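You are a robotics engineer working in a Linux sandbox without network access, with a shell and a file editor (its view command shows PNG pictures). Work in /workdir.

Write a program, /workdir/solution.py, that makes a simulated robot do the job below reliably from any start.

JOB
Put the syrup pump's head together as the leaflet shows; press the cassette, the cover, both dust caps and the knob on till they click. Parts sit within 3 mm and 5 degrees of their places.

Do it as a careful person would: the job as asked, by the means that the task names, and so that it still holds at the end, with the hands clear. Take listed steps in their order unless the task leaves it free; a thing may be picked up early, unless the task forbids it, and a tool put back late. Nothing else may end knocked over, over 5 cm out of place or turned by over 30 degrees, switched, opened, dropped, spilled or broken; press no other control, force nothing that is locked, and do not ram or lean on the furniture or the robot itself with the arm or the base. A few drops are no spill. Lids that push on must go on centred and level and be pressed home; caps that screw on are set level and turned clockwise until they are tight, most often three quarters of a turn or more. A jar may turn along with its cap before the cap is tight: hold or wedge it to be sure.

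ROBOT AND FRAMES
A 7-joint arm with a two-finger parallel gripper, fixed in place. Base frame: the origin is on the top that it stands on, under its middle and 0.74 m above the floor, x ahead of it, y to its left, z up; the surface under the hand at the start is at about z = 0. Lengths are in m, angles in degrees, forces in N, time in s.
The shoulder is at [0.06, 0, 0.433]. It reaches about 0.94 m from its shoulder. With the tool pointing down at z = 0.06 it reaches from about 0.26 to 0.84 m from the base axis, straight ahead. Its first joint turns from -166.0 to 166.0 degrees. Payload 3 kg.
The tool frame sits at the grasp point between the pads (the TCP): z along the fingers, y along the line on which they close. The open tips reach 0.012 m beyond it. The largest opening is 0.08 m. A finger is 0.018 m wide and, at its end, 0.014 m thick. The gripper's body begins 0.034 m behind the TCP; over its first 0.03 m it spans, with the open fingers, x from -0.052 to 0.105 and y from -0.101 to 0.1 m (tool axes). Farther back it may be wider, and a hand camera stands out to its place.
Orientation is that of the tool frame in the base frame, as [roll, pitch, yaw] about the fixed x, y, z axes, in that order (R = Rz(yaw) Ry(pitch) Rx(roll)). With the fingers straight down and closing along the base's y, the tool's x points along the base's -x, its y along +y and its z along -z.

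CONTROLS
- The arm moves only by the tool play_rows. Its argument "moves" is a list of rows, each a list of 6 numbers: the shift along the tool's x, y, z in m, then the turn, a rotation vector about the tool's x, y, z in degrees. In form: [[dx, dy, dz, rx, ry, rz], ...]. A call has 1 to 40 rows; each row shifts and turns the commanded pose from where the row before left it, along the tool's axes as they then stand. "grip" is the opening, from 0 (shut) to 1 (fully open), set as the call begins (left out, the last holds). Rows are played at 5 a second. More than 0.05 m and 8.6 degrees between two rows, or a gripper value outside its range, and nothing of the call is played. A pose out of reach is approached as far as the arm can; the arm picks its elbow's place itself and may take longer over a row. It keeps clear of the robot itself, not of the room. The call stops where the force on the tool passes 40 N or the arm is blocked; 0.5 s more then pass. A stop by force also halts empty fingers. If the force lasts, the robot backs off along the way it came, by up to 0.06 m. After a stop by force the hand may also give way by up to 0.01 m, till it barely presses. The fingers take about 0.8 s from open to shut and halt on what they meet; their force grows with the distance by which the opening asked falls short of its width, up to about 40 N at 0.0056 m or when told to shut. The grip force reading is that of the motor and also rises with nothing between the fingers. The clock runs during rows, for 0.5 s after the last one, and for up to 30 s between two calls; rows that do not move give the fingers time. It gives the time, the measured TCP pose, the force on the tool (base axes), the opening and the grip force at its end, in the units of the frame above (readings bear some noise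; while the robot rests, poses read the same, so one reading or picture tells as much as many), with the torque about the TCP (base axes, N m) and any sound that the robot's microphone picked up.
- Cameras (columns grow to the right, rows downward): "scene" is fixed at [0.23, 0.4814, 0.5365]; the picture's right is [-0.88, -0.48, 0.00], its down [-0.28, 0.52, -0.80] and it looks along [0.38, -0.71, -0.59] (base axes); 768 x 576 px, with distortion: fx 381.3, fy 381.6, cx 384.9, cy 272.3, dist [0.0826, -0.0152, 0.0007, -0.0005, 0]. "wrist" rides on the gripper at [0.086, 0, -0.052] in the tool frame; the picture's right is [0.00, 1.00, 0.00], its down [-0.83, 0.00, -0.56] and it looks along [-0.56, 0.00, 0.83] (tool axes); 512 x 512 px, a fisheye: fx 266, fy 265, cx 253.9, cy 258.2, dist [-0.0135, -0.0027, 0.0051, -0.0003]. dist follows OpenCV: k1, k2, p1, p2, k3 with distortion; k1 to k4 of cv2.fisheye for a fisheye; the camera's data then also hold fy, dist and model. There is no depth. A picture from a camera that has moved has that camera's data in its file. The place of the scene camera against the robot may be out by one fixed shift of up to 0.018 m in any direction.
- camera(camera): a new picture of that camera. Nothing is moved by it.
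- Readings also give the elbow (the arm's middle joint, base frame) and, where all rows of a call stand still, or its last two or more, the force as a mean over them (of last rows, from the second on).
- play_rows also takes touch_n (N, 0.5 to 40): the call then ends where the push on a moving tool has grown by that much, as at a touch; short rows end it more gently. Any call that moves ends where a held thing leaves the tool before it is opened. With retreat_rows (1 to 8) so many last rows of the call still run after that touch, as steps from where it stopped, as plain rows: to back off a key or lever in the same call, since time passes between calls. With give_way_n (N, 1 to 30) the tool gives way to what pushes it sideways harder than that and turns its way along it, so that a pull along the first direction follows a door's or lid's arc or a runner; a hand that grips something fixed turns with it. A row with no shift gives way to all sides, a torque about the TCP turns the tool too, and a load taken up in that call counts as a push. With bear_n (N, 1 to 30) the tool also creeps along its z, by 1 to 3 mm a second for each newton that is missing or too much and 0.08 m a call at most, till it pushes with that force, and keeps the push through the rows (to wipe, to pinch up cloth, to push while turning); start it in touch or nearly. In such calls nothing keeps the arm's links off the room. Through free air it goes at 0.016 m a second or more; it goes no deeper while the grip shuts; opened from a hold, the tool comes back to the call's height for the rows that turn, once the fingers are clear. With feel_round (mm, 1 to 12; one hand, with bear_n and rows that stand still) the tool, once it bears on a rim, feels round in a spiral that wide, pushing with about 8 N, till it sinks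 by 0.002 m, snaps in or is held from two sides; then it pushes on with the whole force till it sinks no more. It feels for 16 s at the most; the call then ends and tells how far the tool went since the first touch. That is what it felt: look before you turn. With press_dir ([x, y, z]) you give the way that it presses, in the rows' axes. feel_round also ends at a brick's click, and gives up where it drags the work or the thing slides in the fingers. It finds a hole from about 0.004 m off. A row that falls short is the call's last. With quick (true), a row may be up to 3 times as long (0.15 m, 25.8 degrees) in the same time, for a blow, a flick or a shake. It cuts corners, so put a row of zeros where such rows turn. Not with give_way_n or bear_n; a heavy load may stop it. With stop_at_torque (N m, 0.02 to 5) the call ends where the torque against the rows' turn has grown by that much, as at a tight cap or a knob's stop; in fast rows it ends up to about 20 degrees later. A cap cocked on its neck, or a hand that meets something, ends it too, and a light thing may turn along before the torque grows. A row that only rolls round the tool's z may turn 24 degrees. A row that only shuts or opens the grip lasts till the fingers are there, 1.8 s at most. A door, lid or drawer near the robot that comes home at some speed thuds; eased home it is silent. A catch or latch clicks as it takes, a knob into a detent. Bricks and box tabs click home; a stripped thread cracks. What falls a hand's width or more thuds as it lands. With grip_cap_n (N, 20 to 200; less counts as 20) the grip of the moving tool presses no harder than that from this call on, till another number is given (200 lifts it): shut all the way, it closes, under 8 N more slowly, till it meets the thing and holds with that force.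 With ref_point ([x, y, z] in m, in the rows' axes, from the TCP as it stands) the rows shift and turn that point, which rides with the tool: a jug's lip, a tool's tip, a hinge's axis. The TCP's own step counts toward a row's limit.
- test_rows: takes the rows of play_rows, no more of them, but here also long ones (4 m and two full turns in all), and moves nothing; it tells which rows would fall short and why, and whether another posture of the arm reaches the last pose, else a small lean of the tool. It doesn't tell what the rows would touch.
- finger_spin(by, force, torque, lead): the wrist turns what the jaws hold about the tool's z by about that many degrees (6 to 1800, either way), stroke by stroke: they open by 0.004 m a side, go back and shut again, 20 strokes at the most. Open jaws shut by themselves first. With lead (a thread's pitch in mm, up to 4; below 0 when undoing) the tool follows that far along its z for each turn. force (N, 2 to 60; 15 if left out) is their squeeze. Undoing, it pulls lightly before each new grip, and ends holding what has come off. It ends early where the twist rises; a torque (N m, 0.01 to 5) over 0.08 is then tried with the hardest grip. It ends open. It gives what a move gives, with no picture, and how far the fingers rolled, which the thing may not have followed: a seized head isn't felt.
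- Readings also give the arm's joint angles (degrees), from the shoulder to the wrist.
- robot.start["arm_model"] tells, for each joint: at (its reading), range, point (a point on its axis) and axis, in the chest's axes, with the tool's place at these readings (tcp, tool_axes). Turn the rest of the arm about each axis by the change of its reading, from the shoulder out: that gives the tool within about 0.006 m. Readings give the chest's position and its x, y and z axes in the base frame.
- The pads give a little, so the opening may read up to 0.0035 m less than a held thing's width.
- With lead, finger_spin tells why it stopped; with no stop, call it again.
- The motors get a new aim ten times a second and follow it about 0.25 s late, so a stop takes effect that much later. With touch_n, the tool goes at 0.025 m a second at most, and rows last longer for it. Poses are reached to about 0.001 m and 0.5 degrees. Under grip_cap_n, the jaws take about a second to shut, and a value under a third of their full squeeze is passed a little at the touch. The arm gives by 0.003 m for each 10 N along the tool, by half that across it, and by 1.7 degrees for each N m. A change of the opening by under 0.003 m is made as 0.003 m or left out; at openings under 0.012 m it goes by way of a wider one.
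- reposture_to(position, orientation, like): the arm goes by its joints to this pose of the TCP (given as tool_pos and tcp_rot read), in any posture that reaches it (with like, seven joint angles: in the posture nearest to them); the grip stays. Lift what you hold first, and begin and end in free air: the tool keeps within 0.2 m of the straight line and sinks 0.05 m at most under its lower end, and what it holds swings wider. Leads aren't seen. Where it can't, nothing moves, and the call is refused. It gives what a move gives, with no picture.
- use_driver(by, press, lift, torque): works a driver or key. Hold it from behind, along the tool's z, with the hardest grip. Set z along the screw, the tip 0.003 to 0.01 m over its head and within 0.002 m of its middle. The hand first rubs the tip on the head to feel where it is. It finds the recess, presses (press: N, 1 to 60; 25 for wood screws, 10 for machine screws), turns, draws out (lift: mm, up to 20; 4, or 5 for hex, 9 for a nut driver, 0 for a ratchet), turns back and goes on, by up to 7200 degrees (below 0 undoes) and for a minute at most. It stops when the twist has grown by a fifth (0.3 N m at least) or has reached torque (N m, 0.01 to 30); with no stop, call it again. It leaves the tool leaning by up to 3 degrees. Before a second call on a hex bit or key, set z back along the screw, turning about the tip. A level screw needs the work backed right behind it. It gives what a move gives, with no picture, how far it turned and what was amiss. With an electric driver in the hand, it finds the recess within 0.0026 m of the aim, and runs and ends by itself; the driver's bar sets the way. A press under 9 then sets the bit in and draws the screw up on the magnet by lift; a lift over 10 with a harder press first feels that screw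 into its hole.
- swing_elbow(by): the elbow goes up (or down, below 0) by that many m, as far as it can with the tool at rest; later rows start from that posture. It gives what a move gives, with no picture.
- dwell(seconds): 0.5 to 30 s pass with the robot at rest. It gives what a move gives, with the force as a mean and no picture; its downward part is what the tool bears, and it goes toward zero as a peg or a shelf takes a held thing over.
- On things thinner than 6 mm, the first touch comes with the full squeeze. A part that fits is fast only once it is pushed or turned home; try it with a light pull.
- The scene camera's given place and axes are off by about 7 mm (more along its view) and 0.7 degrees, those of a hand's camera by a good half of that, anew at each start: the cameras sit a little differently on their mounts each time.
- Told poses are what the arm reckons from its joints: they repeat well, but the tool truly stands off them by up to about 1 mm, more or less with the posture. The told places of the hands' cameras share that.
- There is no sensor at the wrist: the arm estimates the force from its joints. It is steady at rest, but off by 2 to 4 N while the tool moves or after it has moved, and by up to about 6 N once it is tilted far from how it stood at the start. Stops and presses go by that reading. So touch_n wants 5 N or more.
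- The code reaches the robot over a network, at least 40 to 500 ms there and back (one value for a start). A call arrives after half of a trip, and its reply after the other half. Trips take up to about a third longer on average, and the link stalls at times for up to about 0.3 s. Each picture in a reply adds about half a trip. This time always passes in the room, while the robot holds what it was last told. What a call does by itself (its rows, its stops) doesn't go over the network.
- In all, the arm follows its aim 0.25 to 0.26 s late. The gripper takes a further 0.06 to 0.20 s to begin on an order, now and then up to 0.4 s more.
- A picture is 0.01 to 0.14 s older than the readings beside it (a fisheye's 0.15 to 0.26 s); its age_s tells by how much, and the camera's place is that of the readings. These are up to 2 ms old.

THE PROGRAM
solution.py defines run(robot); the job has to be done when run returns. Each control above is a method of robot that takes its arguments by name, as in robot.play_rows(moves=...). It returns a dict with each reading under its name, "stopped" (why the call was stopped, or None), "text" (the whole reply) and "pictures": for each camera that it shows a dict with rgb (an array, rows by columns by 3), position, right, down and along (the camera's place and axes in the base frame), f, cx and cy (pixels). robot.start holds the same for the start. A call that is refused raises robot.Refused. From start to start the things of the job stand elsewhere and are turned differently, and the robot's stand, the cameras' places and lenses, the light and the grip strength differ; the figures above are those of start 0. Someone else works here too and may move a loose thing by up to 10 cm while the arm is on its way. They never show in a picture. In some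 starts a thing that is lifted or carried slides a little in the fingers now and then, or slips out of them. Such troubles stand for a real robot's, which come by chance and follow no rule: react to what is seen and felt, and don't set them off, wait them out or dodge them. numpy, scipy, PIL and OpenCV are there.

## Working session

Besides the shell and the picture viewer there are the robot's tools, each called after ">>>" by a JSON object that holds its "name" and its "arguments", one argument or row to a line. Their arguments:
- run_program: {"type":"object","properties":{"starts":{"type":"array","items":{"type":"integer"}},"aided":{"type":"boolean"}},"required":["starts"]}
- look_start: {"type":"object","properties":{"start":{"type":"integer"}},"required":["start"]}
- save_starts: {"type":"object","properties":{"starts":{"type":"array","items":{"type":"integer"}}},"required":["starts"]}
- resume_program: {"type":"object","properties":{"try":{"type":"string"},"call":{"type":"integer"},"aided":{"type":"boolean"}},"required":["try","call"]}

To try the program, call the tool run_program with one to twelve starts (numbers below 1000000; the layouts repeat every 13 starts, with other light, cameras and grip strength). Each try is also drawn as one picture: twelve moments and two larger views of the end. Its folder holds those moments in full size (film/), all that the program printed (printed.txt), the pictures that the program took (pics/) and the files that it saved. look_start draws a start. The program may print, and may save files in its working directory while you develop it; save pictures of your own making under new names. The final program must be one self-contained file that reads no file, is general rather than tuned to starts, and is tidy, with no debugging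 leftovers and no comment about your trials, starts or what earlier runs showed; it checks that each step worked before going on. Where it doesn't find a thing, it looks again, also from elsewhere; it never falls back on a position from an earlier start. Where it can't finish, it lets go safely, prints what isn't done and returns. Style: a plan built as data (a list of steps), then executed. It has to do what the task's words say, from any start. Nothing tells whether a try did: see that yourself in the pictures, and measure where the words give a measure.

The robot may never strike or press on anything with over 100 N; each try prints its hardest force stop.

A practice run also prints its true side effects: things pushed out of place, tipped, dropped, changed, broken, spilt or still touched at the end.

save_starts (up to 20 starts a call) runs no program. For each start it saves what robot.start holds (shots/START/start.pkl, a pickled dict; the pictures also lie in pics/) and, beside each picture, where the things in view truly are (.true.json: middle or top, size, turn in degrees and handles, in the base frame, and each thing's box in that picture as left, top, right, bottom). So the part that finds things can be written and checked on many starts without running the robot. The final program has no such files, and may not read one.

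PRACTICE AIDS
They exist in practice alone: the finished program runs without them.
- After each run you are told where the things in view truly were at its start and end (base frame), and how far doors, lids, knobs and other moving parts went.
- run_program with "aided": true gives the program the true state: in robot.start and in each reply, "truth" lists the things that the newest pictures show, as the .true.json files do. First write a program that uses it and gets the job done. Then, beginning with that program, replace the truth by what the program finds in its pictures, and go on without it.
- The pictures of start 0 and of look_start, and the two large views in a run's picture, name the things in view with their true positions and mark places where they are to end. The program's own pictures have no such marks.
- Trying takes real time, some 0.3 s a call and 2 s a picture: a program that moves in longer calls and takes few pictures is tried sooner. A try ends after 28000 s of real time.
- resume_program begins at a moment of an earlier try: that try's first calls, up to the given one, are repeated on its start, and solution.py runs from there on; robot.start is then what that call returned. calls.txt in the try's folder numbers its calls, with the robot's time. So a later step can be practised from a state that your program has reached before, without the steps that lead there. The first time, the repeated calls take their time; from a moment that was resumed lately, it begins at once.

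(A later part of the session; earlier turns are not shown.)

```bash
cd /workdir/dev; wc -l v_*.py; cat v_core.py v_arm.py
```

```text
  212 v_arm.py
  188 v_bench.py
  311 v_core.py
  123 v_fit.py
  176 v_hand.py
  359 v_job.py
  169 v_parts.py
 1538 total
"""Puts the syrup pump's head together in the leaflet's order.

The hand camera finds each part and its seat by laying outline models over its pictures. PLAN lists the
steps and Job carries them out. Lengths are in mm and angles in degrees; only the robot's calls use metres.
"""
import copy
import re
from contextlib import suppress
from dataclasses import dataclass
from functools import cached_property, lru_cache, partial
from heapq import heappop, heappush
from itertools import islice, product

import cv2
import numpy as np
from scipy.optimize import least_squares
from scipy.spatial.transform import Rotation


class Setback(Exception):
    """Something went other than planned, and the step may be tried again."""


# ---------------------------------------------------------------- frames

UP = np.array([0.0, 0.0, 1.0])


def frame(pos=(0, 0, 0), turn=(0, 0, 0)):
    """A 4 x 4 pose from a place and a rotation vector."""
    pose = np.eye(4)
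    pose[:3, :3] = cv2.Rodrigues(np.radians(np.array(turn, float)))[0]
    pose[:3, 3] = pos
    return pose


def flat(x=0.0, y=0.0, z=0.0, yaw=0.0):
    return frame((x, y, z), (0, 0, yaw))


def inv(pose):
    return np.linalg.inv(pose)


def apply(pose, points):
    return np.asarray(points, float) @ pose[:3, :3].T + pose[:3, 3]


def shifted(pose, shift):
    return frame(shift) @ pose


def raised(pose, height):
    return shifted(pose, height * UP)


def turned(pose, turn):
    """The pose turned about its own origin, by a rotation vector in the base's axes."""
    return frame(pose[:3, 3], turn) @ frame(-pose[:3, 3]) @ pose


def turn_of(pose):
    return Rotation.from_matrix(pose[:3, :3]).as_rotvec(degrees=True)


def yaw_of(pose):
    return np.degrees(np.arctan2(pose[1, 0] - pose[0, 1], pose[0, 0] + pose[1, 1]))


def tilt_of(pose):
    return np.degrees(np.arccos(np.clip(pose[2, 2], -1, 1)))


def toward(angle):
    return np.array([np.cos(np.radians(angle)), np.sin(np.radians(angle)), 0.0])


def wrap(angle, period=360.0):
    return (angle + period / 2) % period - period / 2


def norm(vector):
    return float(np.linalg.norm(vector))


def apart(a, b):
    """The level distance between two poses."""
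    return norm(a[:2, 3] - b[:2, 3])


def mix(a, b, share):
    return a + share * (b - a)


def square_of_shifts(half, step):
    line = np.arange(-round(half / step), round(half / step) + 1) * step
    x, y = np.meshgrid(line, line)
    return np.c_[x.ravel(), y.ravel(), np.zeros(x.size)]


def disc_of_shifts(radius, step):
    shifts = square_of_shifts(radius, step)
    return shifts[np.linalg.norm(shifts, axis=1) <= radius + step / 2]


# ---------------------------------------------------------------- pictures

PLAIN, GREEN, RED, YELLOW, BLUE = range(5)


class View:
    """One picture with its lens; `told` is the camera's pose as the robot gives it."""

    def __init__(self, picture):
        self.rgb = np.asarray(picture["rgb"])
        self.image = cv2.GaussianBlur(self.rgb.astype(np.float32), (0, 0), 0.6)
        self.focal = np.array([picture["f"], picture.get("fy", picture["f"])])
        self.centre = np.array([picture["cx"], picture["cy"]])
        self.dist = np.array(picture.get("dist", np.zeros(5)), float)
        self.fisheye = picture.get("model") == "fisheye"
        u, _, vt = np.linalg.svd(np.column_stack([picture[k] for k in ("right", "down", "along")]))
        self.told = frame(1000 * np.array(picture["position"]))
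        self.told[:3, :3] = u @ vt
        self.pose, self.tool, self.occluders, self.contrasts = self.told, None, [], {}

    @property
    def eye(self):
        return self.pose[:3, 3]

    @cached_property
    def colours(self):
        r, g, b = np.moveaxis(np.log(self.image + 8), 2, 0)
        red, blue = r - g, b - g
        tests = [red > 0.45, (blue < -0.45) & (red > -0.08), (blue > 0.1) & (blue - red > 0.28), red + blue < -0.26]
        return np.select(tests, [RED, YELLOW, BLUE, GREEN], PLAIN)

    def contrast(self, blur):
        """The colour gradients' tensor (xx, xy, yy) per pixel, relative to the local brightness."""
        blur = max(0.8, round(2.5 * blur) / 2.5)
        if blur not in self.contrasts:
            soft = cv2.GaussianBlur(self.image, (0, 0), blur)
            level = 8 * (cv2.blur(soft.mean(2), (7, 7)) + 40)[..., None] * 1.3 / np.hypot(blur, 1)
            gx, gy = cv2.Sobel(soft, cv2.CV_32F, 1, 0) / level, cv2.Sobel(soft, cv2.CV_32F, 0, 1) / level
            self.contrasts[blur] = np.dstack([(gx * gx).sum(2), (gx * gy).sum(2), (gy * gy).sum(2)])
        return self.contrasts[blur]

    def lens(self, points):
        """Pixels of points that are given in the camera's own axes."""
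        xy, z, k = points[..., :2], points[..., 2:], self.dist
        r = np.maximum(np.linalg.norm(xy, axis=-1, keepdims=True), 1e-9)
        if self.fisheye:
            t = np.arctan2(r, z)
            s = t * t
            bent = t * (1 + s * (k[0] + s * (k[1] + s * (k[2] + s * k[3]))))
        else:
            t = np.minimum(r / np.maximum(z, 1e-6), 2.0)
            s = t * t
            bent = t * (1 + s * (k[0] + s * (k[1] + s * k[4])))
        return self.centre + self.focal * xy * bent / r

    def project(self, points):
        return self.lens(apply(inv(self.pose), points))

    def inside(self, pixels):
        height, width = self.rgb.shape[:2]
        u, v = pixels[..., 0], pixels[..., 1]
        ok = (u > 4) & (u < width - 5) & (v > 4) & (v < height - 5)
        if self.fisheye:
            ok &= np.linalg.norm((pixels - self.centre) / self.focal, axis=-1) < 1.03
        return ok

    def sees(self, points, others=()):
        """Which points are in the picture, and behind neither the hand nor one of the (shape, pose) given."""
        seen = self.inside(self.project(points))
        for shape, pose in (*self.occluders, *others):
            back = inv(pose)
            seen &= ~shape.hides(apply(back, points), apply(back, self.eye), 0.8)
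        return seen

    def sample(self, pixels, image):
        pixels = pixels.astype(np.float32)
        return cv2.remap(image, pixels[..., 0], pixels[..., 1], cv2.INTER_LINEAR, borderMode=cv2.BORDER_REPLICATE)

    def colour_at(self, points):
        """The colour class that the picture shows at each point; -1 outside it."""
        pixels = self.project(points)
        inside = self.inside(pixels)
        u, v = np.moveaxis(np.rint(pixels * inside[..., None]).astype(int), -1, 0)
        return np.where(inside, self.colours[v, u], -1)


# ---------------------------------------------------------------- outline models

class Shape:
    """The edges and colours that a thing shows in a picture, and the solids that it is made of."""

    def __init__(self, spacing=1.0):
        self.spacing = spacing
        self.points, self.tangents, self.strokes = np.zeros((0, 3)), np.zeros((0, 3)), np.zeros(0)
        self.spots, self.tints = np.zeros((0, 3)), np.zeros(0, int)
        self.flanks, self.cylinders, self.boxes = [], [], []

    def edge(self, points, tangents, stroke=0.0):
        """A step in colour, or the middle of a dark stroke that wide."""
        self.points = np.vstack([self.points, points])
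        self.tangents = np.vstack([self.tangents, np.broadcast_to(tangents, points.shape)])
        self.strokes = np.r_[self.strokes, np.full(len(points), stroke)]
        return self

    def ring(self, x, y, z, radius, start=0, end=360, count=None):
        count = count or max(8, int(np.radians(end - start) * radius / self.spacing))
        a = np.radians(start + (end - start) * (np.arange(count) + 0.5) / count)
        c, s = np.cos(a), np.sin(a)
        return self.edge(np.c_[x + radius * c, y + radius * s, np.full(count, z)], np.c_[-s, c, 0 * c])

    def oval(self, x, y, half_x, half_y, stroke):
        a = np.linspace(0, 2 * np.pi, int(2.5 * (half_x + half_y) / self.spacing), endpoint=False)
        c, s = np.cos(a), np.sin(a)
        return self.edge(np.c_[x + half_x * c, y + half_y * s, 0 * c], np.c_[-s * half_x / half_y, c, 0 * c], stroke)

    def line(self, a, b, stroke=0.0):
        a, b = np.array(a, float), np.array(b, float)
        count = max(3, int(norm(b - a) / self.spacing))
        along = 0.08 + 0.84 * (np.arange(count)[:, None] + 0.5) / count
        return self.edge(a + along * (b - a), (b - a) / norm(b - a), stroke)

    def rectangle(self, x0, x1, y0, y1, z):
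        corners = [(x0, y0, z), (x1, y0, z), (x1, y1, z), (x0, y1, z)]
        for i in range(4):
            self.line(corners[i - 1], corners[i])
        return self

    def flank(self, x, y, radius, z0, z1):
        """The two side outlines of an upright cylinder."""
        self.flanks.append((x, y, radius, z0, z1))
        return self

    def tint(self, colour, x, y, z, radius, count=4):
        """Spots on a circle that have this colour."""
        spots = [np.array([x, y, z]) + radius * toward(360 * k / count) for k in range(count)]
        self.spots, self.tints = np.vstack([self.spots, spots]), np.r_[self.tints, [colour] * count]
        return self

    def cylinder(self, x, y, radius, z0, z1):
        self.cylinders.append((x, y, radius, z0, z1))
        return self

    def box(self, x0, x1, y0, y1, z0, z1):
        self.boxes.append((np.array([x0, y0, z0], float), np.array([x1, y1, z1], float)))
        return self

    def carrying(self, riders):
        """This shape together with round things, each given as (shape, place), that sit on it."""
        whole = copy.deepcopy(self)
        for shape, (dx, dy, dz) in riders:
            whole.edge(shape.points + (dx, dy, dz), shape.tangents)
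            whole.flanks += [(x + dx, y + dy, r, z0 + dz, z1 + dz) for x, y, r, z0, z1 in shape.flanks]
            whole.cylinders += [(x + dx, y + dy, r, z0 + dz, z1 + dz) for x, y, r, z0, z1 in shape.cylinders]
        return whole

    @cached_property
    def hull(self):
        """Points on the solids' end faces, close enough for no finger to pass between them."""
        points = []
        for x, y, radius, *ends in self.cylinders:
            for r in np.arange(radius, 0, -9):
                angles = np.linspace(0, 360, 6 + int(r), endpoint=False)
                points += [np.array([x, y, z]) + r * toward(a) for a in angles for z in ends]
        for near, far in self.boxes:
            xs, ys = (np.linspace(a, b, 2 + int((b - a) / 10)) for a, b in zip(near[:2], far[:2]))
            points += [(x, y, z) for x in xs for y in ys for z in (near[2], far[2])]
        return np.array(points)

    def hides(self, points, eye, margin=0.0):
        """Which of the points lie behind a solid, seen from the eye (all in the shape's frame)."""
        ray = eye - points
        ray = np.where(np.abs(ray) < 1e-9, 1e-9, ray)
        hidden = np.zeros(len(points), bool)
        for x, y, radius, z0, z1 in self.cylinders:
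            t0, t1 = (z0 - margin - points[:, 2]) / ray[:, 2], (z1 + margin - points[:, 2]) / ray[:, 2]
            low, high = np.maximum(np.minimum(t0, t1), 0), np.minimum(np.maximum(t0, t1), 1)
            off = points[:, :2] - (x, y)
            t = np.clip(-(off * ray[:, :2]).sum(1) / (ray[:, :2] ** 2).sum(1), low, high)
            hidden |= (low < high) & (np.linalg.norm(off + t[:, None] * ray[:, :2], axis=1) < radius + margin)
        for near, far in self.boxes:
            t0, t1 = (near - margin - points) / ray, (far + margin - points) / ray
            hidden |= np.maximum(np.minimum(t0, t1).max(1), 0) < np.minimum(np.maximum(t0, t1).min(1), 1)
        return hidden

    def lowest(self, pose):
        return apply(pose, self.hull)[:, 2].min()

    def strikes(self, pose, points, margin):
        """Whether the shape, let down from above to this pose, would come that near to one of the points."""
        back = inv(pose)
        return bool(self.hides(apply(back, points), apply(back, pose[:3, 3] - 1e6 * UP), margin).any())

    def outline(self, eye):
        """Points, tangents and stroke widths of the edges that face the eye."""
        points, tangents, strokes = [self.points], [self.tangents], [self.strokes]
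        for x, y, radius, z0, z1 in self.flanks:
            heights = np.linspace(z0, z1, max(3, round((z1 - z0) / self.spacing)))[:, None] * UP
            away = eye[:2] - (x, y)
            spread = np.arccos(min(1.0, radius / max(norm(away), 1e-6)))
            for angle in np.degrees(np.arctan2(away[1], away[0]) + np.array([-spread, spread])):
                points.append(heights + (x, y, 0) + radius * toward(angle))
                tangents.append(np.tile(UP, (len(heights), 1)))
                strokes.append(np.zeros(len(heights)))
        points = np.vstack(points)
        seen = ~self.hides(points, eye, -0.25)
        return points[seen], np.vstack(tangents)[seen], np.concatenate(strokes)[seen]


# ---------------------------------------------------------------- the arm

DOWN = frame(turn=(0, 180, 0))
STILL = [0.0] * 6
TIP = 12.1                      # how far the fingertips reach beyond the TCP
FOLDED, STRETCHED = 222, 700    # the wrist's least and greatest distance from the shoulder
COLUMN = 88                     # the room that the robot itself takes round its first axis
LEAST_BEND = 45                 # the least angle between the tool and the line from the shoulder to the wrist


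def pointing_down(pos, heading):
    """The tool upright at a place, with its camera toward the compass angle `heading`."""
    return flat(*pos, heading - 180) @ DOWN


@lru_cache(maxsize=64)
def hand_shape(opening):
    """Fingers, body and camera in the tool's frame."""
    shape = Shape()
    for side in (-1, 1):
        shape.box(-9.2, 9.2, *sorted([side * opening / 2, side * (opening / 2 + 14)]), -7, TIP - 1)
        shape.box(-10.5, 10.5, *sorted([side * (opening / 2 + 2), side * (opening / 2 + 26)]), -40, -7)
    return shape.box(-35, 35, -105, 105, -200, -35).box(-54, -35, -23, 23, -200, -43)


CAMERA_BODY = Shape().box(35, 70, -10, 10, -200, -62).box(68, 98, -17, 17, -100, -36).box(98, 109, -17, 17, -100, -47)


class Chain:
    """The arm's joints, as the robot's own model gives them."""

    def __init__(self, start):
        model, chest = start["arm_model"], np.array(start["chest position"])
        self.at, self.axes = np.array(model["at"]), np.array(model["axis"])
        self.low, self.high = (np.array(model["range"]) + (1, -1)).T
        self.points = 1000 * (chest + model["point"])
        self.tool = frame(1000 * (chest + model["tcp"]))
        self.tool[:3, :3] = np.transpose(model["tool_axes"])

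    def tool_at(self, joints):
        move = np.eye(4)
        for point, axis, change in zip(self.points, self.axes, joints - self.at):
            move = move @ frame(point, axis * change) @ frame(-point)
        return move @ self.tool

    def joints_for(self, pose, near):
        """The joint angles for a pose that twist the elbow and the wrist least; None if it is out of reach."""
        def miss(joints):
            tool = self.tool_at(joints)
            return np.r_[tool[:3, 3] - pose[:3, 3], turn_of(tool @ inv(pose)), 0.02 * joints[[2, 4]]]

        best = least_squares(miss, np.clip(near, self.low + 1, self.high - 1), bounds=(self.low, self.high),
                             method="dogbox", max_nfev=60)
        return best.x if norm(best.fun[:6]) < 0.5 and twist_of(best.x) < 75 else None


def twist_of(joints):
    """How far the elbow and the wrist are turned out of the arm's own plane."""
    return np.abs(joints[[2, 4]]).max()


def cramped(joints):
    """Whether the elbow is nearly folded or the wrist nearly straight, so that rows would twist the arm."""
    return joints[3] > 162 or joints[5] < 6


class Arm:
    """Moves and pictures in the base frame. It keeps the commanded pose, `aim`, which the rows start from."""

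    def __init__(self, robot):
        self.robot, self.chain = robot, Chain(robot.start)
        self.shoulder, self.roll_range = self.chain.points[0], (self.chain.low[6], self.chain.high[6])
        self.mount_error, self.told_offset, self.clicked = np.eye(4), np.zeros(3), False
        self.note(robot.start)

    def note(self, reply, aim=None):
        self.pose = frame(1000 * np.array(reply["tool_pos"]))
        self.pose[:3, :3] = Rotation.from_euler("xyz", reply["tcp_rot"], degrees=True).as_matrix()
        self.opening, self.force = 1000 * reply["opening"], np.array(reply["force"], float)
        self.joints = np.array(reply["joint angles"], float)
        self.stopped = reply["stopped"] or ("the arm can't get there" if "out of reach" in reply["text"] else None)
        self.aim = self.pose if aim is None or self.stopped else aim
        self.listen(reply)

    def listen(self, reply):
        self.clicked |= bool(re.search("heard.*(snap|click)", reply["text"]))
        return reply

    def play(self, rows, **options):
        """Plays rows, in as many calls as it takes; says whether they ran to their end."""
        for first in range(0, len(rows), 40):
            batch, aim = rows[first:first + 40], self.aim
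            for row in batch:
                aim = aim @ frame(1000 * np.array(row[:3]), row[3:])
            self.note(self.robot.play_rows(moves=batch, **options), aim)
            if self.stopped:
                return False
        return True

    def rows_through(self, poses, pace, spin_pace):
        rows, at = [], self.aim
        for pose in poses:
            shift, spin = pose[:3, 3] - at[:3, 3], turn_of(inv(at) @ pose)
            count = int(np.ceil(max(norm(shift) / pace, norm(spin) / spin_pace, 0.01)))
            for _ in range(count):
                move = frame(at[:3, :3].T @ shift / count, spin / count)
                rows.append([float(v) for v in (*move[:3, 3] / 1000, *spin / count)])
                at = at @ move
        return rows

    def go(self, *poses, pace=25.0, rest=2, **options):
        """Goes straight from pose to pose, by `pace` mm a row at the most; a pose given twice is a pause."""
        return self.play(self.rows_through(poses, pace, 8) + [STILL] * rest, **options)

    def reaches(self, *poses):
        """Whether the robot finds that it can go through these poses."""
        return "would fall short" not in self.robot.test_rows(moves=self.rows_through(poses, 400, 60))

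    def allowing(self, goal):
        """Where to aim for a goal nearby, given how far the arm now stands off its aim."""
        return shifted(goal, self.aim[:3, 3] - self.pose[:3, 3])

    def settle(self, goal):
        """Comes down to the goal again and again, aiming off by the last error, till the joints stop close to it."""
        aim = self.allowing(goal)
        for _ in range(5):
            self.go(raised(aim, 6), aim, pace=6)
            error, twist = self.pose[:3, 3] - goal[:3, 3], turn_of(self.pose @ inv(goal))
            if self.stopped or norm(error) > 4:
                raise Setback(self.stopped or "something is in the way above the seat")
            if norm(error[:2]) < 0.3 and norm(twist) < 0.4:
                return
            aim = turned(shifted(aim, -0.7 * error), -0.6 * twist)

    def bear_down(self, unloaded, most, done):
        """Pushes straight down, harder and harder, till `done()` or that many newtons; then takes the load off."""
        for _ in range(25):
            load = self.force - unloaded
            if done() or load[2] > most:
                break
            sideways = np.clip(load[:2] / 10, -0.6, 0.6)
            if not self.go(shifted(self.aim, (*sideways, -1.5))):
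                break
        self.go(shifted(self.aim, self.pose[:3, 3] - self.aim[:3, 3]))
        return done()

    def posture(self, pose):
        roll = np.mean(self.roll_range) - self.bearing(pose)[0]
        return self.chain.joints_for(pose, [self.outward(pose), 25, 0, 140, 0, 15, roll])

    def swing(self, pose, joints):
        """Goes to the pose by the joints; says whether the robot agreed to."""
        angles = Rotation.from_matrix(pose[:3, :3]).as_euler("xyz", degrees=True)
        try:
            self.note(self.robot.reposture_to(position=(pose[:3, 3] / 1000).tolist(), orientation=angles.tolist(),
                                              like=joints.tolist()))
        except self.robot.Refused:
            print('  refused', pz(pose @ DOWN), joints)  #D
            return False
        print('  swung', joints.round(), 'OTHER' * bool(np.abs(joints - self.joints).max() > 15))  #D
        return True

    def grip(self, width):
        if abs(width - self.opening) > 1:
            self.play([STILL] * 5, grip=float(np.clip(width / 80, 0, 1)))

    def view(self, camera="wrist"):
        view = View(self.listen(self.robot.camera(camera=camera))["pictures"][camera])
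        if camera == "wrist":
            view.tool, view.occluders = self.pose, [(hand_shape(self.opening), self.pose)]
            view.pose = shifted(view.told, -self.told_offset) @ self.mount_error
        return view

    def outward(self, pose):
        """The compass angle from the shoulder to the pose."""
        return np.degrees(np.arctan2(*(pose[:2, 3] - self.shoulder[:2])[::-1]))

    def strain(self, pose):
        """How far the pose is too near for the elbow and the wrist (below 0), or too far for the arm's length."""
        back, out = -pose[:3, 2], toward(self.outward(pose))
        out = out - back * (out @ back)
        wrist = pose[:3, 3] + 207 * back - 88 * out / norm(out) - self.shoulder
        bend = np.degrees(np.arccos(-back @ wrist / norm(wrist)))
        return min(0, norm(wrist) - FOLDED, bend - LEAST_BEND) + max(0, norm(wrist) - STRETCHED)

    def fouls_itself(self, pose):
        """Whether the hand would come too near the robot's own column."""
        points = np.vstack([hand_shape(0).hull, CAMERA_BODY.hull])
        points = apply(pose, points[points[:, 2] > -60]) - self.shoulder
        return np.linalg.norm(points[:, :2], axis=1).min() < COLUMN

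    def eased(self, pose):
        """The pose, leaning as far as the arm needs to get there."""
        axis = toward(self.outward(pose) - 90 * np.sign(self.strain(pose)))
        for _ in range(45):
            if not self.strain(pose):
                break
            pose = turned(pose, axis)
        return pose

    def bearing(self, pose):
        """Splits the tool's attitude into the last joint's turn from its middle, a heading to match, and a lean."""
        axis = np.cross(UP, -pose[:3, 2])
        lean = axis / max(norm(axis), 1e-9) * tilt_of(pose @ DOWN)
        middle = self.outward(pose) + 180 - np.mean(self.roll_range)
        roll = wrap(yaw_of(turned(pose, -lean) @ DOWN) + 180 - middle)
        return roll, middle + roll, lean @ pose[:3, :3]

    def can_face(self, pose):
        return abs(self.bearing(pose)[0]) < np.ptp(self.roll_range) / 2 - 8
```

```bash
cd /workdir/dev; cat v_hand.py v_job.py
```

```text
# ---------------------------------------------------------------- moving and looking among the things

class Hand:
    """The arm among the things on the bench, with the part that it holds and that part's pose in the tool."""

    def __init__(self, robot):
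        self.arm, self.bench = Arm(robot), Bench()
        self.part = self.held = self.taken = self.hold = None

    def lost(self):
        return self.part is not None and self.arm.opening < 0.6 * self.hold.width

    def load(self, pose):
        return [(self.part.kind.shape, pose @ self.held)] if self.part else []

    def level(self):
        """The tool's lean at which the held part is level."""
        return frame(turn=(0, np.degrees(np.arctan2(self.held[0, 2], -self.held[2, 2])) if self.part else 0, 0))

    def clear_at(self, pose, points, margin):
        """Whether the hand and its load keep that far off the points and the mat."""
        points = points[np.linalg.norm(points[:, :2] - pose[:2, 3], axis=1) < 240]
        solids = [(hand_shape(self.arm.opening), pose), (CAMERA_BODY, pose), *self.load(pose)]
        return not any(shape.lowest(at) < MAT_TOP + margin or shape.strikes(at, points, margin) for shape, at in solids)

    def above(self, pose, points):
        """The lowest pose over this one at which the hand and its load are well clear."""
        while not self.clear_at(self.arm.eased(pose), points, 10):
            pose = raised(pose, 5)
        return pose

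    def route(self, start, end, points):
        """Poses from over the start to over the end, above all that lies between and no higher than need be."""
        arm = self.arm
        (_, from_heading, from_lean), (_, to_heading, to_lean) = arm.bearing(start), arm.bearing(end)
        count = max(apart(start, end) / 22, abs(to_heading - from_heading) / 7.5, norm(to_lean - from_lean) / 7.5)
        path = [pointing_down(mix(start[:3, 3], end[:3, 3], t), mix(from_heading, to_heading, t))
                @ frame(turn=mix(from_lean, to_lean, t)) for t in np.linspace(0, 1, int(count) + 2)]
        heights = np.array([self.above(pose, points)[2, 3] for pose in path])
        rows_between = np.abs(np.arange(len(path))[:, None] - np.arange(len(path)))
        heights = (heights - 20 * np.maximum(rows_between - 1, 0)).max(1)
        return [arm.eased(raised(pose, height - pose[2, 3])) for pose, height in zip(path, heights)]

    def swing_to(self, pose, points):
        """Goes to the pose by the joints if the hand stays clear and near the straight line; says whether it did."""
        arm, joints = self.arm, self.arm.posture(pose)
        if joints is None:
            return False
        count = np.abs((joints - arm.joints) / (1.2, 1.2, 1.5, 1.5, 3, 3, 5)).max()
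        for t in np.linspace(0, 1, int(count) + 2)[1:]:
            at = arm.chain.tool_at(mix(arm.joints, joints, t))
            off = (at - mix(arm.pose, pose, t))[:3, 3]
            if norm(off) > 150 or off[2] < -40 or arm.fouls_itself(at) or not self.clear_at(at, points, 5):
                return False
        return arm.swing(pose, joints)

    def check_load(self):
        if self.lost():
            raise Setback(f"the {self.part.kind.name} slipped out of the fingers")

    def check_move(self, goal):
        self.check_load()
        if self.arm.stopped or norm(self.arm.pose[:3, 3] - goal[:3, 3]) > 15:
            raise Setback(self.arm.stopped or "the arm didn't get there")

    def get_to(self, goal):
        """Goes to the goal, by rows where the arm has room and else by its joints; says whether there was a way."""
        arm, points = self.arm, self.bench.obstacles()
        joints = arm.posture(goal)
        if joints is None:
            print('  no posture', pz(goal @ DOWN))  #D
            return False
        path = self.route(arm.aim, goal, points)
        awkward = cramped(joints) or cramped(arm.joints) or twist_of(arm.joints) > (60 if self.part else 25)
        if not awkward and arm.reaches(*path[::1 + len(path) // 25], path[-1], goal):
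            arm.go(path[0], *path, path[-1], goal, pace=30)
        else:
            if not self.clear_at(arm.pose, points, 10):
                arm.go(path[0], pace=10)
            path = [arm.eased(raised(path[0], height)) for height in (140, 60)] + path + [goal]
            while len(path) > 1:
                reached = next((k for k in reversed(range(len(path))) if self.swing_to(path[k], points)), None)
                if reached is None:
                    print('  no way to', pz(goal @ DOWN))  #D
                    return False
                self.check_move(path[reached])
                path = path[reached + 1:]
            if path:
                arm.go(goal, pace=10)
        self.check_move(goal)
        arm.aim = arm.pose
        return True

    def travel(self, *goals):
        """Goes to the first of the goals that the arm can get to."""
        if not any(map(self.get_to, goals)):
            raise Setback("the arm can't get there")

    def view(self):
        view = self.arm.view()
        view.occluders += self.load(view.tool)
        return view

    def look_over(self, point, height, heading):
        """A picture from above the point, with the camera toward that heading if the arm can do so with ease."""
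        arm, points, options = self.arm, self.bench.obstacles(), []
        for swing, ahead, lift in product(SQUARE, (70, 20, -30), (0, 50)):
            wish = pointing_down(point + (height + lift) * UP - ahead * toward(heading + swing), heading + swing)
            pose = arm.eased(self.above(wish @ self.level(), points))
            if arm.can_face(pose):
                cost = tilt_of(pose @ inv(wish @ self.level())) + 15 * (swing > 0) + (pose[2, 3] - point[2] - height) / 10 - ahead / 3
                options.append((cost, pose))
        self.travel(*(pose for _, pose in sorted(options, key=lambda option: option[0])))
        return self.view()

    def overviews(self):
        """Yields pictures from high above: where the mat seems to be, and then all round."""
        arm = self.arm
        rough = self.bench.mat if self.bench.mat is not None else find_mat(arm.view("scene"), 0.6)
        guesses = [flat(*480 * toward(angle), angle) for angle in (0, -40, 40, -80, 80)]
        for guess, side in product(([rough] if rough is not None else []) + guesses, (-90, 90)):
            pose = arm.eased(pointing_down((*guess[:2, 3], 330), yaw_of(guess) + side))
            arm.go(arm.eased(raised(arm.aim, max(0, 330 - arm.aim[2, 3]))), rest=0)
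            if arm.can_face(pose) and self.get_to(pose):
                yield self.view()

    def find_drive(self):
        """Finds the mat and the drive's case from afar, and from close by which way round it stands."""
        bench = self.bench
        for view in self.overviews():
            mat = find_mat(view, 0.85)
            case = None if mat is None else find_case(view, mat)
            if case is None:
                continue
            close = self.look_over(case[:3, 3], 110, self.arm.bearing(self.arm.aim)[1])
            drive, quality = read_drive(close, [case @ flat(yaw=yaw) @ frame(-DRIVE_MIDDLE) for yaw in (0, 180)])
            print('  drive', pz(drive), quality)  #D
            if quality > 0.45:
                bench.drive = flat(*drive[:2, 3], DRIVE_TOP, yaw_of(drive))
                bench.mat = mat @ flat(yaw=180 * (abs(wrap(yaw_of(mat) - yaw_of(drive))) > 90))
                return
        raise Setback("the drive is nowhere to be seen")

    def calibrate(self):
        """Works out how the camera really sits on the hand, from the drive's print as it shows from all sides."""
        arm, drive, views, pairs = self.arm, self.bench.drive, [], []
        poses = [drive @ flat(45, -15, 0, swing) @ pointing_down(place, 0)
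                 for swing in SQUARE for place in ((-75, -55, 90), (-30, 55, 110))]
        for pose in sorted(filter(arm.can_face, poses), key=lambda pose: arm.bearing(pose)[0]):
            self.travel(arm.eased(pose))
            view = self.view()
            seen, quality = read_drive(view, [drive])
            print('  cal', pz(seen), quality)  #D
            if quality > 0.5:
                views.append(view)
                pairs.append(match(view, DRIVE.shape, seen, (), 2))
        if len(views) < 3:
            raise Setback("the drive's print doesn't show clearly")
        terms = np.vstack([np.hstack([view.tool[:3, :3], np.eye(3)[:, :2]]) for view in views])
        reach = np.concatenate([view.told[:3, 3] - view.tool[:3, 3] for view in views])
        arm.told_offset = np.r_[np.linalg.lstsq(terms, reach, rcond=None)[0][3:], 0]

        def residuals(x):
            mount, place = frame(x[:3], x[3:6]), drive @ flat(x[6], x[7], 0, x[8])
            return np.concatenate([misfit(view, shifted(view.told, -arm.told_offset) @ mount, place, paired)
                                   for view, paired in zip(views, pairs)])

        x, clear = np.zeros(9), np.concatenate([paired[3] for paired in pairs])
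        for scale in (30, 5, 1.5, 0.8):
            x = solve(residuals, clear, x, np.array([8, 8, 8, 1, 1, 1, 30, 30, 10.0]), scale)
        print('  cal', x, arm.told_offset, np.median(np.abs(residuals(x))))  #D
        if np.median(np.abs(residuals(x))) > 0.6:
            raise Setback("the pictures of the drive don't agree")
        arm.mount_error, self.bench.drive = frame(x[:3], x[3:6]), drive @ flat(x[6], x[7], 0, x[8])


# ---------------------------------------------------------------- carrying out the plan

LOOKOUTS = ((-200, 0), (200, 0), (0, -70), (-110, 80), (130, 80), (-290, -60), (110, -80), (-110, -80))
TRIES = 6
MOST_PUSH = 30      # N


def room_round(pose, opening, points):
    """How much room the hand has at this pose, in rough steps up to 6 mm; 0 if it has none."""
    points = points[np.linalg.norm(points[:, :2] - pose[:2, 3], axis=1) < 240]
    solids = (hand_shape(opening), CAMERA_BODY)
    return next((room for room in (6, 3, 1) if not any(shape.strikes(pose, points, room) for shape in solids)), 0)


class Job(Hand):
    """Takes the plan's steps one by one."""

    def wanted(self):
        return [step.kind for step in PLAN if step not in self.bench.built]

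    def survey(self, kinds, astray=False):
        """Looks from one place after another till a part of each kind is known."""
        mat = self.bench.mat
        for k, spot in enumerate(LOOKOUTS):
            if all(len(self.bench.known(kind)) >= kinds.count(kind) for kind in kinds) or k > 2 and not astray:
                return
            point = apply(mat, (*spot, 0))
            self.bench.update(self.look_over(point, 150, yaw_of(mat) - 90), self.wanted(), point, 210, astray)
            print('  loose', [(p.kind.name, *np.round(p.pose[:3, 3]).astype(int).tolist(), round(p.quality, 2)) for p in self.bench.loose])  #D

    def prepare(self):
        self.find_drive()
        self.calibrate()
        self.survey(self.wanted())

    # ------------------------------------------------------------ taking a part

    def placing(self, step, held, opening):
        """The best turn for the part on its seat, as its pose in the base's frame, or None if the hand has no room."""
        arm, bench = self.arm, self.bench
        points, base, options = bench.obstacles(), bench.pose_of(step.base), []
        for yaw in (0,) if step.kind.period else range(0, 360, 15):
            seat = flat(*step.seat, yaw)
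            goal = base @ seat @ inv(held)
            if arm.can_face(goal):
                options.append((abs(wrap(arm.bearing(goal)[1] - yaw_of(base) - step.facing)), seat, goal))
        options.sort(key=lambda option: option[0])
        return next((seat for _, seat, goal in options if room_round(raised(goal, 3), opening + 4, points)), None)

    def hover(self, pose):
        return self.arm.eased(pose @ frame((0, 0, -24)))

    def off_the_floor(self, pose):
        return raised(pose, max(0, self.bench.support(pose[:3, 3]) + 1.8 - hand_shape(0).lowest(pose)))

    def grasps(self, part, step):
        """Yields the holds that the hand has room for, each with the tool's pose in the part's frame, the best first.

        Last come those with which the part can't go onto its seat, but can be moved to a better place.
        """
        arm, bench, queue, roundabout = self.arm, self.bench, [], []
        for hold in part.kind.holds:
            for heading, lean in product(hold.headings, range(-30, 31, 5)):
                grasp = pointing_down(hold.point, heading) @ frame(turn=(0, lean, 0))
                pose = part.pose @ grasp
                strain = abs(arm.strain(raised(pose, 8)))
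                swing = abs(wrap(arm.bearing(pose)[1] - yaw_of(bench.drive) - step.facing))
                if arm.can_face(pose):
                    heappush(queue, (hold.cost + abs(lean) / 4 + strain / 2 + swing / 200, len(queue), False, hold, grasp))
        points, own = bench.obstacles(but=part), apply(part.pose, part.kind.shape.hull)
        while queue:
            cost, rank, measured, hold, grasp = heappop(queue)
            pose, opening = self.off_the_floor(part.pose @ grasp), hold.width + 10
            if not measured:
                room = min(room_round(at, opening, points) for at in (pose, self.hover(pose)))
                clear = CAMERA_BODY.lowest(pose) > MAT_TOP + 4 and not arm.fouls_itself(pose)
                if room and clear and room_round(pose, opening, own):
                    heappush(queue, (cost + 6 - room, rank, True, hold, grasp))
            elif self.placing(step, inv(grasp), hold.width) is not None:
                yield hold, grasp
            else:
                roundabout.append((hold, grasp))
        yield from roundabout

    def approach(self, part, step):
        """Brings the open fingers over the part for the best grasp that the arm can make, with a little to spare."""
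        arm = self.arm
        for hold, grasp in islice(self.grasps(part, step), 20):
            pose = part.pose @ grasp
            inward = shifted(pose, -3 * toward(arm.outward(pose)))
            arm.grip(hold.width + 10)
            print('  grasp', pz(grasp @ DOWN))  #D
            if arm.posture(pose) is not None and self.get_to(self.hover(pose)):
                if arm.reaches(pose, inward, self.hover(inward)):
                    return hold, grasp
        raise Setback(f"the hand has no room round the {part.kind.name}")

    def look_at_part(self, step):
        """The part for this step, as a fresh picture from above shows it."""
        kind, bench = step.kind, self.bench
        self.survey([kind])
        self.survey([kind], astray=True)
        if not self.bench.known(kind):
            raise Setback(f"no {kind.name} is to be seen")
        part = max(self.bench.known(kind), key=lambda part: part.quality)
        heading = next((self.arm.bearing(part.pose @ grasp)[1] for _, grasp in self.grasps(part, step)), 0)
        point = part.pose[:3, 3]
        view = self.look_over(point, 45 + kind.radius, heading)
        bench.update(view, self.wanted(), point, 70, astray=bench.support(point) != MAT_TOP)
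        bench.loose = [other for other in bench.loose if other is not part]
        part = min(self.bench.known(kind), key=lambda other: apart(other.pose, part.pose), default=None)
        if part is None or norm(part.pose[:2, 3] - point[:2]) > 25:
            raise Setback(f"the {kind.name} is not where it was")
        return part, view

    def pick(self, step):
        arm, bench, kind = self.arm, self.bench, step.kind
        part, top = self.look_at_part(step)
        hold, grasp = self.approach(part, step)
        close = self.view()
        others = bench.assembly() + [(other.kind.shape, other.pose) for other in bench.loose if other is not part]
        doubt = (2, 2, 1.5, 0, 0, 3 * bool(kind.period))
        pose = fit([top, close], kind.shape, part.pose, doubt, others)
        alone = fit([close], kind.shape, pose, (1, 1, 0, 0, 0, 0), others)
        print('  part', pz(part.pose), '->', pz(pose), (alone - pose)[:2, 3], [round(agreement(v, kind.shape, p, others), 2) for v, p in ((top, pose), (close, pose), (close, alone))])  #D
        if agreement(close, kind.shape, alone, others) < 0.4 or apart(alone, pose) > 1.5:
            raise Setback(f"the {kind.name} is not where it was")
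        part.pose = pose
        goal = self.off_the_floor(pose @ grasp)
        if not arm.go(self.hover(goal), goal, pace=3, touch_n=8):
            raise Setback(f"the fingers met something beside the {kind.name}")
        held, arm.clicked = inv(arm.pose) @ pose, False
        arm.grip(0)
        bench.loose.remove(part)
        if not hold.width - 4.5 < arm.opening < hold.width + 2:
            raise Setback(f"the fingers missed the {kind.name}")
        held[1, 3] = inv(grasp)[1, 3]
        self.part, self.hold, self.held, self.taken = part, hold, held, held
        arm.go(raised(arm.aim, 4), raised(arm.aim, 4) @ frame((0, 0, -6)), pace=4)
        self.check_load()

    def check_hold(self, view):
        """Brings the held part's pose in the tool up to date: it may have slid or turned in the fingers."""
        kind, guess = self.part.kind, view.tool @ self.taken
        pads = pointing_down(apply(view.tool, (0, 0, 6)), self.arm.bearing(view.tool)[1])
        doubt = np.array((0.5, 1, 1.5, 1, 1, 2) if kind.period else (0, 1, 1.5, 0, 0, 0))
        view.occluders, options = view.occluders[:1], []
        for drop, turn in product(range(0, 11, 2), (0, -5, 5, -10, 10)):
            start = pads @ frame(turn=(0, turn, 0)) @ inv(pads) @ raised(guess, -drop)
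            pose = fit([view], kind.shape, start, doubt + (0, 0, 0, 0, 2 * bool(turn), 0), pivot=pads)
            shown = agreement(view, kind.shape, pose)
            if shown > 0.7 or not options:
                options.append((shown - 0.12 * bool(drop) - 0.2 * bool(turn) - 0.005 * abs(turn), pose))
        pose = max(options, key=lambda option: option[0])[1]
        print('  held', (inv(pads) @ pose @ inv(guess) @ pads)[:3, 3], turn_of(inv(pads) @ pose @ inv(guess) @ pads), round(options[0][0], 2), round(agreement(view, kind.shape, pose), 2), 'kept' if pose is options[0][1] else 'SLID')  #D
        self.held = inv(view.tool) @ pose

    # ------------------------------------------------------------ putting it on

    def sight_seat(self, step, seat):
        """Finds the base anew, from above and from over the seat, and stays there."""
        arm, bench, base = self.arm, self.bench, step.base
        (shape, others), pose = bench.model_of(base), bench.pose_of(base)
        top = self.look_over(apply(pose, base.landmark), 60, arm.bearing(pose @ seat @ inv(self.held))[1])
        pose = home_in(top, shape, pose, 3, 8 if base is ROTOR else 1, 1, others)
        print('  base', pz(bench.pose_of(base)), '->', pz(pose), round(agreement(top, shape, pose, others), 2))  #D
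        if agreement(top, shape, pose, others) < 0.45:
            self.find_drive()
            raise Setback(f"the {base.name} is not where it was")
        self.travel(raised(pose @ seat @ inv(self.held), step.depth + 14))
        near = self.view()
        pose = fit([top, near], shape, pose, (2, 2, 1, 0, 0, 2), others)
        print('  base', pz(pose), [round(agreement(v, shape, pose, others), 2) for v in (top, near)])  #D
        bench.set_pose(base, pose)
        return near

    def place(self, step):
        arm, bench = self.arm, self.bench
        seat = self.placing(step, self.held, arm.opening)
        if seat is None:
            raise Setback("the hand has no room at the seat")
        self.check_hold(self.sight_seat(step, seat))
        goal = bench.pose_of(step.base) @ seat @ inv(self.held)
        arm.settle(raised(goal, step.depth + 2.5))
        unloaded = arm.force
        arm.view()  #D

        def gap():
            self.check_load()
            print('  gap', round(arm.pose[2, 3] - goal[2, 3], 2))  #D
            return arm.pose[2, 3] - goal[2, 3]

        arm.go(raised(arm.aim, -step.depth - 5), pace=1.5, touch_n=8)
        if gap() > step.depth - 2.5:
            arm.view()  #D
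            arm.play([STILL] * 10, bear_n=10, feel_round=3)
            arm.aim = arm.pose
        arm.bear_down(unloaded, 12, lambda: gap() < (3.2 if step.press else 2.2))
        if gap() > min(6, step.depth - 1.5):
            raise Setback(f"the {step.kind.name} doesn't slide on")
        arm.view()  #D
        if step.kind is STAR:
            self.square_rotor()
        self.release()
        bench.built[step] = seat

    def square_rotor(self):
        """The rotor has play on its shaft; turns it back to the middle by the held star plate."""
        arm, bench = self.arm, self.bench
        rotor = bench.pose_of(ROTOR)
        twist = wrap(yaw_of(bench.drive) - yaw_of(rotor), 90)
        if abs(twist) > 1.5:
            move = turned(rotor, (twist + 0.8 * np.sign(twist)) * UP) @ inv(rotor)
            arm.go(raised(arm.aim, 1), raised(move @ arm.aim, 1))
            bench.set_pose(ROTOR, turned(rotor, twist * UP))

    def release(self):
        self.arm.grip(self.arm.opening + 5.5)
        self.part = None
        self.arm.go(raised(self.arm.aim, 35), pace=8)

    def press(self, step):
        """Pushes on the part with the fingertips till it clicks."""
        arm, bench, spot = self.arm, self.bench, step.press
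        pose, points = bench.pose_of(step.kind), bench.obstacles()
        poses = [pose @ raised(pointing_down(spot.point, heading), TIP) for heading in spot.headings]
        poses = sorted(filter(arm.can_face, poses), key=lambda at: abs(arm.bearing(at)[1] - arm.bearing(arm.aim)[1]))
        touch = next((at for at in poses if room_round(raised(at, 2), spot.width, points)), None)
        if touch is None:
            raise Setback(f"the hand has no room to press the {step.kind.name}")
        arm.grip(spot.width)
        self.travel(raised(touch, 14))
        unloaded = arm.force
        arm.go(arm.allowing(raised(touch, -2)), pace=1.5, touch_n=8)
        clicked = arm.bear_down(unloaded, MOST_PUSH, lambda: arm.clicked)
        print('  pressed', clicked, arm.pose[2, 3] - touch[2, 3])  #D
        arm.go(raised(arm.aim, 30), pace=8)
        if not clicked:
            raise Setback(f"the {step.kind.name} doesn't click")

    def confirm(self, step):
        """Checks on pictures, if need be from several sides, that the part sits on its seat."""
        bench, kind = self.bench, step.kind
        seat, heading = bench.pose_of(step.base) @ bench.built[step], self.arm.bearing(self.arm.aim)[1]
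        others, views = bench.assembly()[:-1], [self.view()]
        for swing in (0, 90, -90):
            views.append(self.look_over(apply(seat, kind.landmark), 65, heading + swing))
            pose, shown = self.find_over(views, kind, seat, (0,), others)
            if shown < 0.6:
                pose, shown = self.find_over(views, kind, seat, np.arange(0, step.depth + 4, 4), others)
            pose = bench.right_way_round(views, kind, pose, others)
            error = inv(seat) @ pose
            print('  seated', pz(error), [round(agreement(view, kind.shape, pose, others), 2) for view in views])  #D
            if shown > 0.5 and norm(error[:3, 3]) < 3.5 and abs(yaw_of(error)) < 5:
                return
        del bench.built[step]
        if shown > 0.5:
            bench.loose.append(Part(kind, pose, SURE))
        else:
            self.hunt(seat)
        raise Setback(f"the {kind.name} is not on its seat")

    @staticmethod
    def find_over(views, kind, seat, heights, others):
        """The part's pose near one of these heights over its seat, and how well it shows there."""
        poses = [fit(views, kind.shape, raised(seat, height), (0.5, 0.5, 3, 0, 0, 2 * bool(kind.period)), others)
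                 for height in heights]
        return max(((pose, max(agreement(view, kind.shape, pose, others) for view in views)) for pose in poses),
                   key=lambda hit: hit[1])

    # ------------------------------------------------------------ when something goes wrong

    def hunt(self, where):
        """Looks round a place for a part that has fallen there."""
        point = np.r_[where[:2, 3], self.bench.support(where[:3, 3])]
        view = self.look_over(point, 130, self.arm.bearing(self.arm.aim)[1])
        self.bench.update(view, self.wanted(), point, 150, astray=True)
        print('  loose', [(p.kind.name, *np.round(p.pose[:3, 3]).astype(int).tolist(), round(p.quality, 2)) for p in self.bench.loose])  #D

    def lower(self, depth):
        """Lets the held part down till it stands, and lets go of it."""
        arm = self.arm
        arm.go(raised(arm.aim, -depth), pace=2, touch_n=7)
        self.check_load()
        self.bench.loose.append(Part(self.part.kind, arm.pose @ self.held, SURE))
        self.release()

    def set_down(self):
        """Stands the held part on the mat, where it is easy to take again."""
        arm, bench, points = self.arm, self.bench, self.bench.obstacles()
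        for spot, yaw in product(bench.free_spots(self.part.kind.radius)[:40:4], SQUARE):
            goal = flat(*spot, yaw_of(bench.drive) + yaw) @ inv(self.held)
            if arm.can_face(goal) and room_round(raised(goal, 5), arm.opening + 6, points):
                if self.get_to(raised(goal, 20)):
                    return self.lower(24)
        raise Setback(f"there is no room to set the {self.part.kind.name} down")

    def recover(self, step):
        """Gets the hand empty and clear, and finds out where a part that slipped has ended."""
        arm, bench = self.arm, self.bench
        if self.part and not self.lost():
            arm.go(raised(arm.pose, 30), pace=5)
            if not self.lost():
                return self.set_down()
        fallen, self.part = self.part and [arm.pose @ self.held], None
        arm.grip(arm.opening + 7)
        arm.go(arm.eased(raised(arm.pose, 30)), pace=8)
        if fallen and apart(fallen[0], bench.seat(step)) < 10:
            bench.built[step] = frame(step.seat)
        elif fallen:
            self.hunt(fallen[0])

    # ------------------------------------------------------------ the steps in their order

    def mount(self, step):
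        if step not in self.bench.built:
            self.pick(step)
            self.place(step)
        if step.press and not self.arm.clicked:
            self.confirm(step)
            self.press(step)
        self.confirm(step)

    def attempt(self, title, action, step=None):
        """Tries an action till it works, tidying up after each setback."""
        for tried in range(TRIES):
            tag(title)  #D
            try:
                if tried:
                    self.recover(step)
                return action()
            except (Setback, self.arm.robot.Refused) as setback:
                print(f"{title}: {setback}")
        raise Setback(f"gave up after {TRIES} tries")

    def let_go(self):
        """Leaves the hand empty and above the things."""
        if self.part and not self.lost():
            try:
                self.set_down()
            except Setback:
                self.lower(self.arm.pose[2, 3])
        self.arm.grip(self.arm.opening + 7)
        self.arm.go(self.arm.eased(raised(self.arm.pose, 60)), pace=8)


def run(robot):
    job, left = Job(robot), list(PLAN)
    try:
        job.attempt("finding the parts", job.prepare)
        for step in PLAN:
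            job.attempt(step.title, partial(job.mount, step), step)
            left.remove(step)
    except Setback as setback:
        print(f"Stopped: {setback}. Not done: " + "; ".join(step.title for step in left))
    with suppress(Setback, robot.Refused):
        job.let_go()
```

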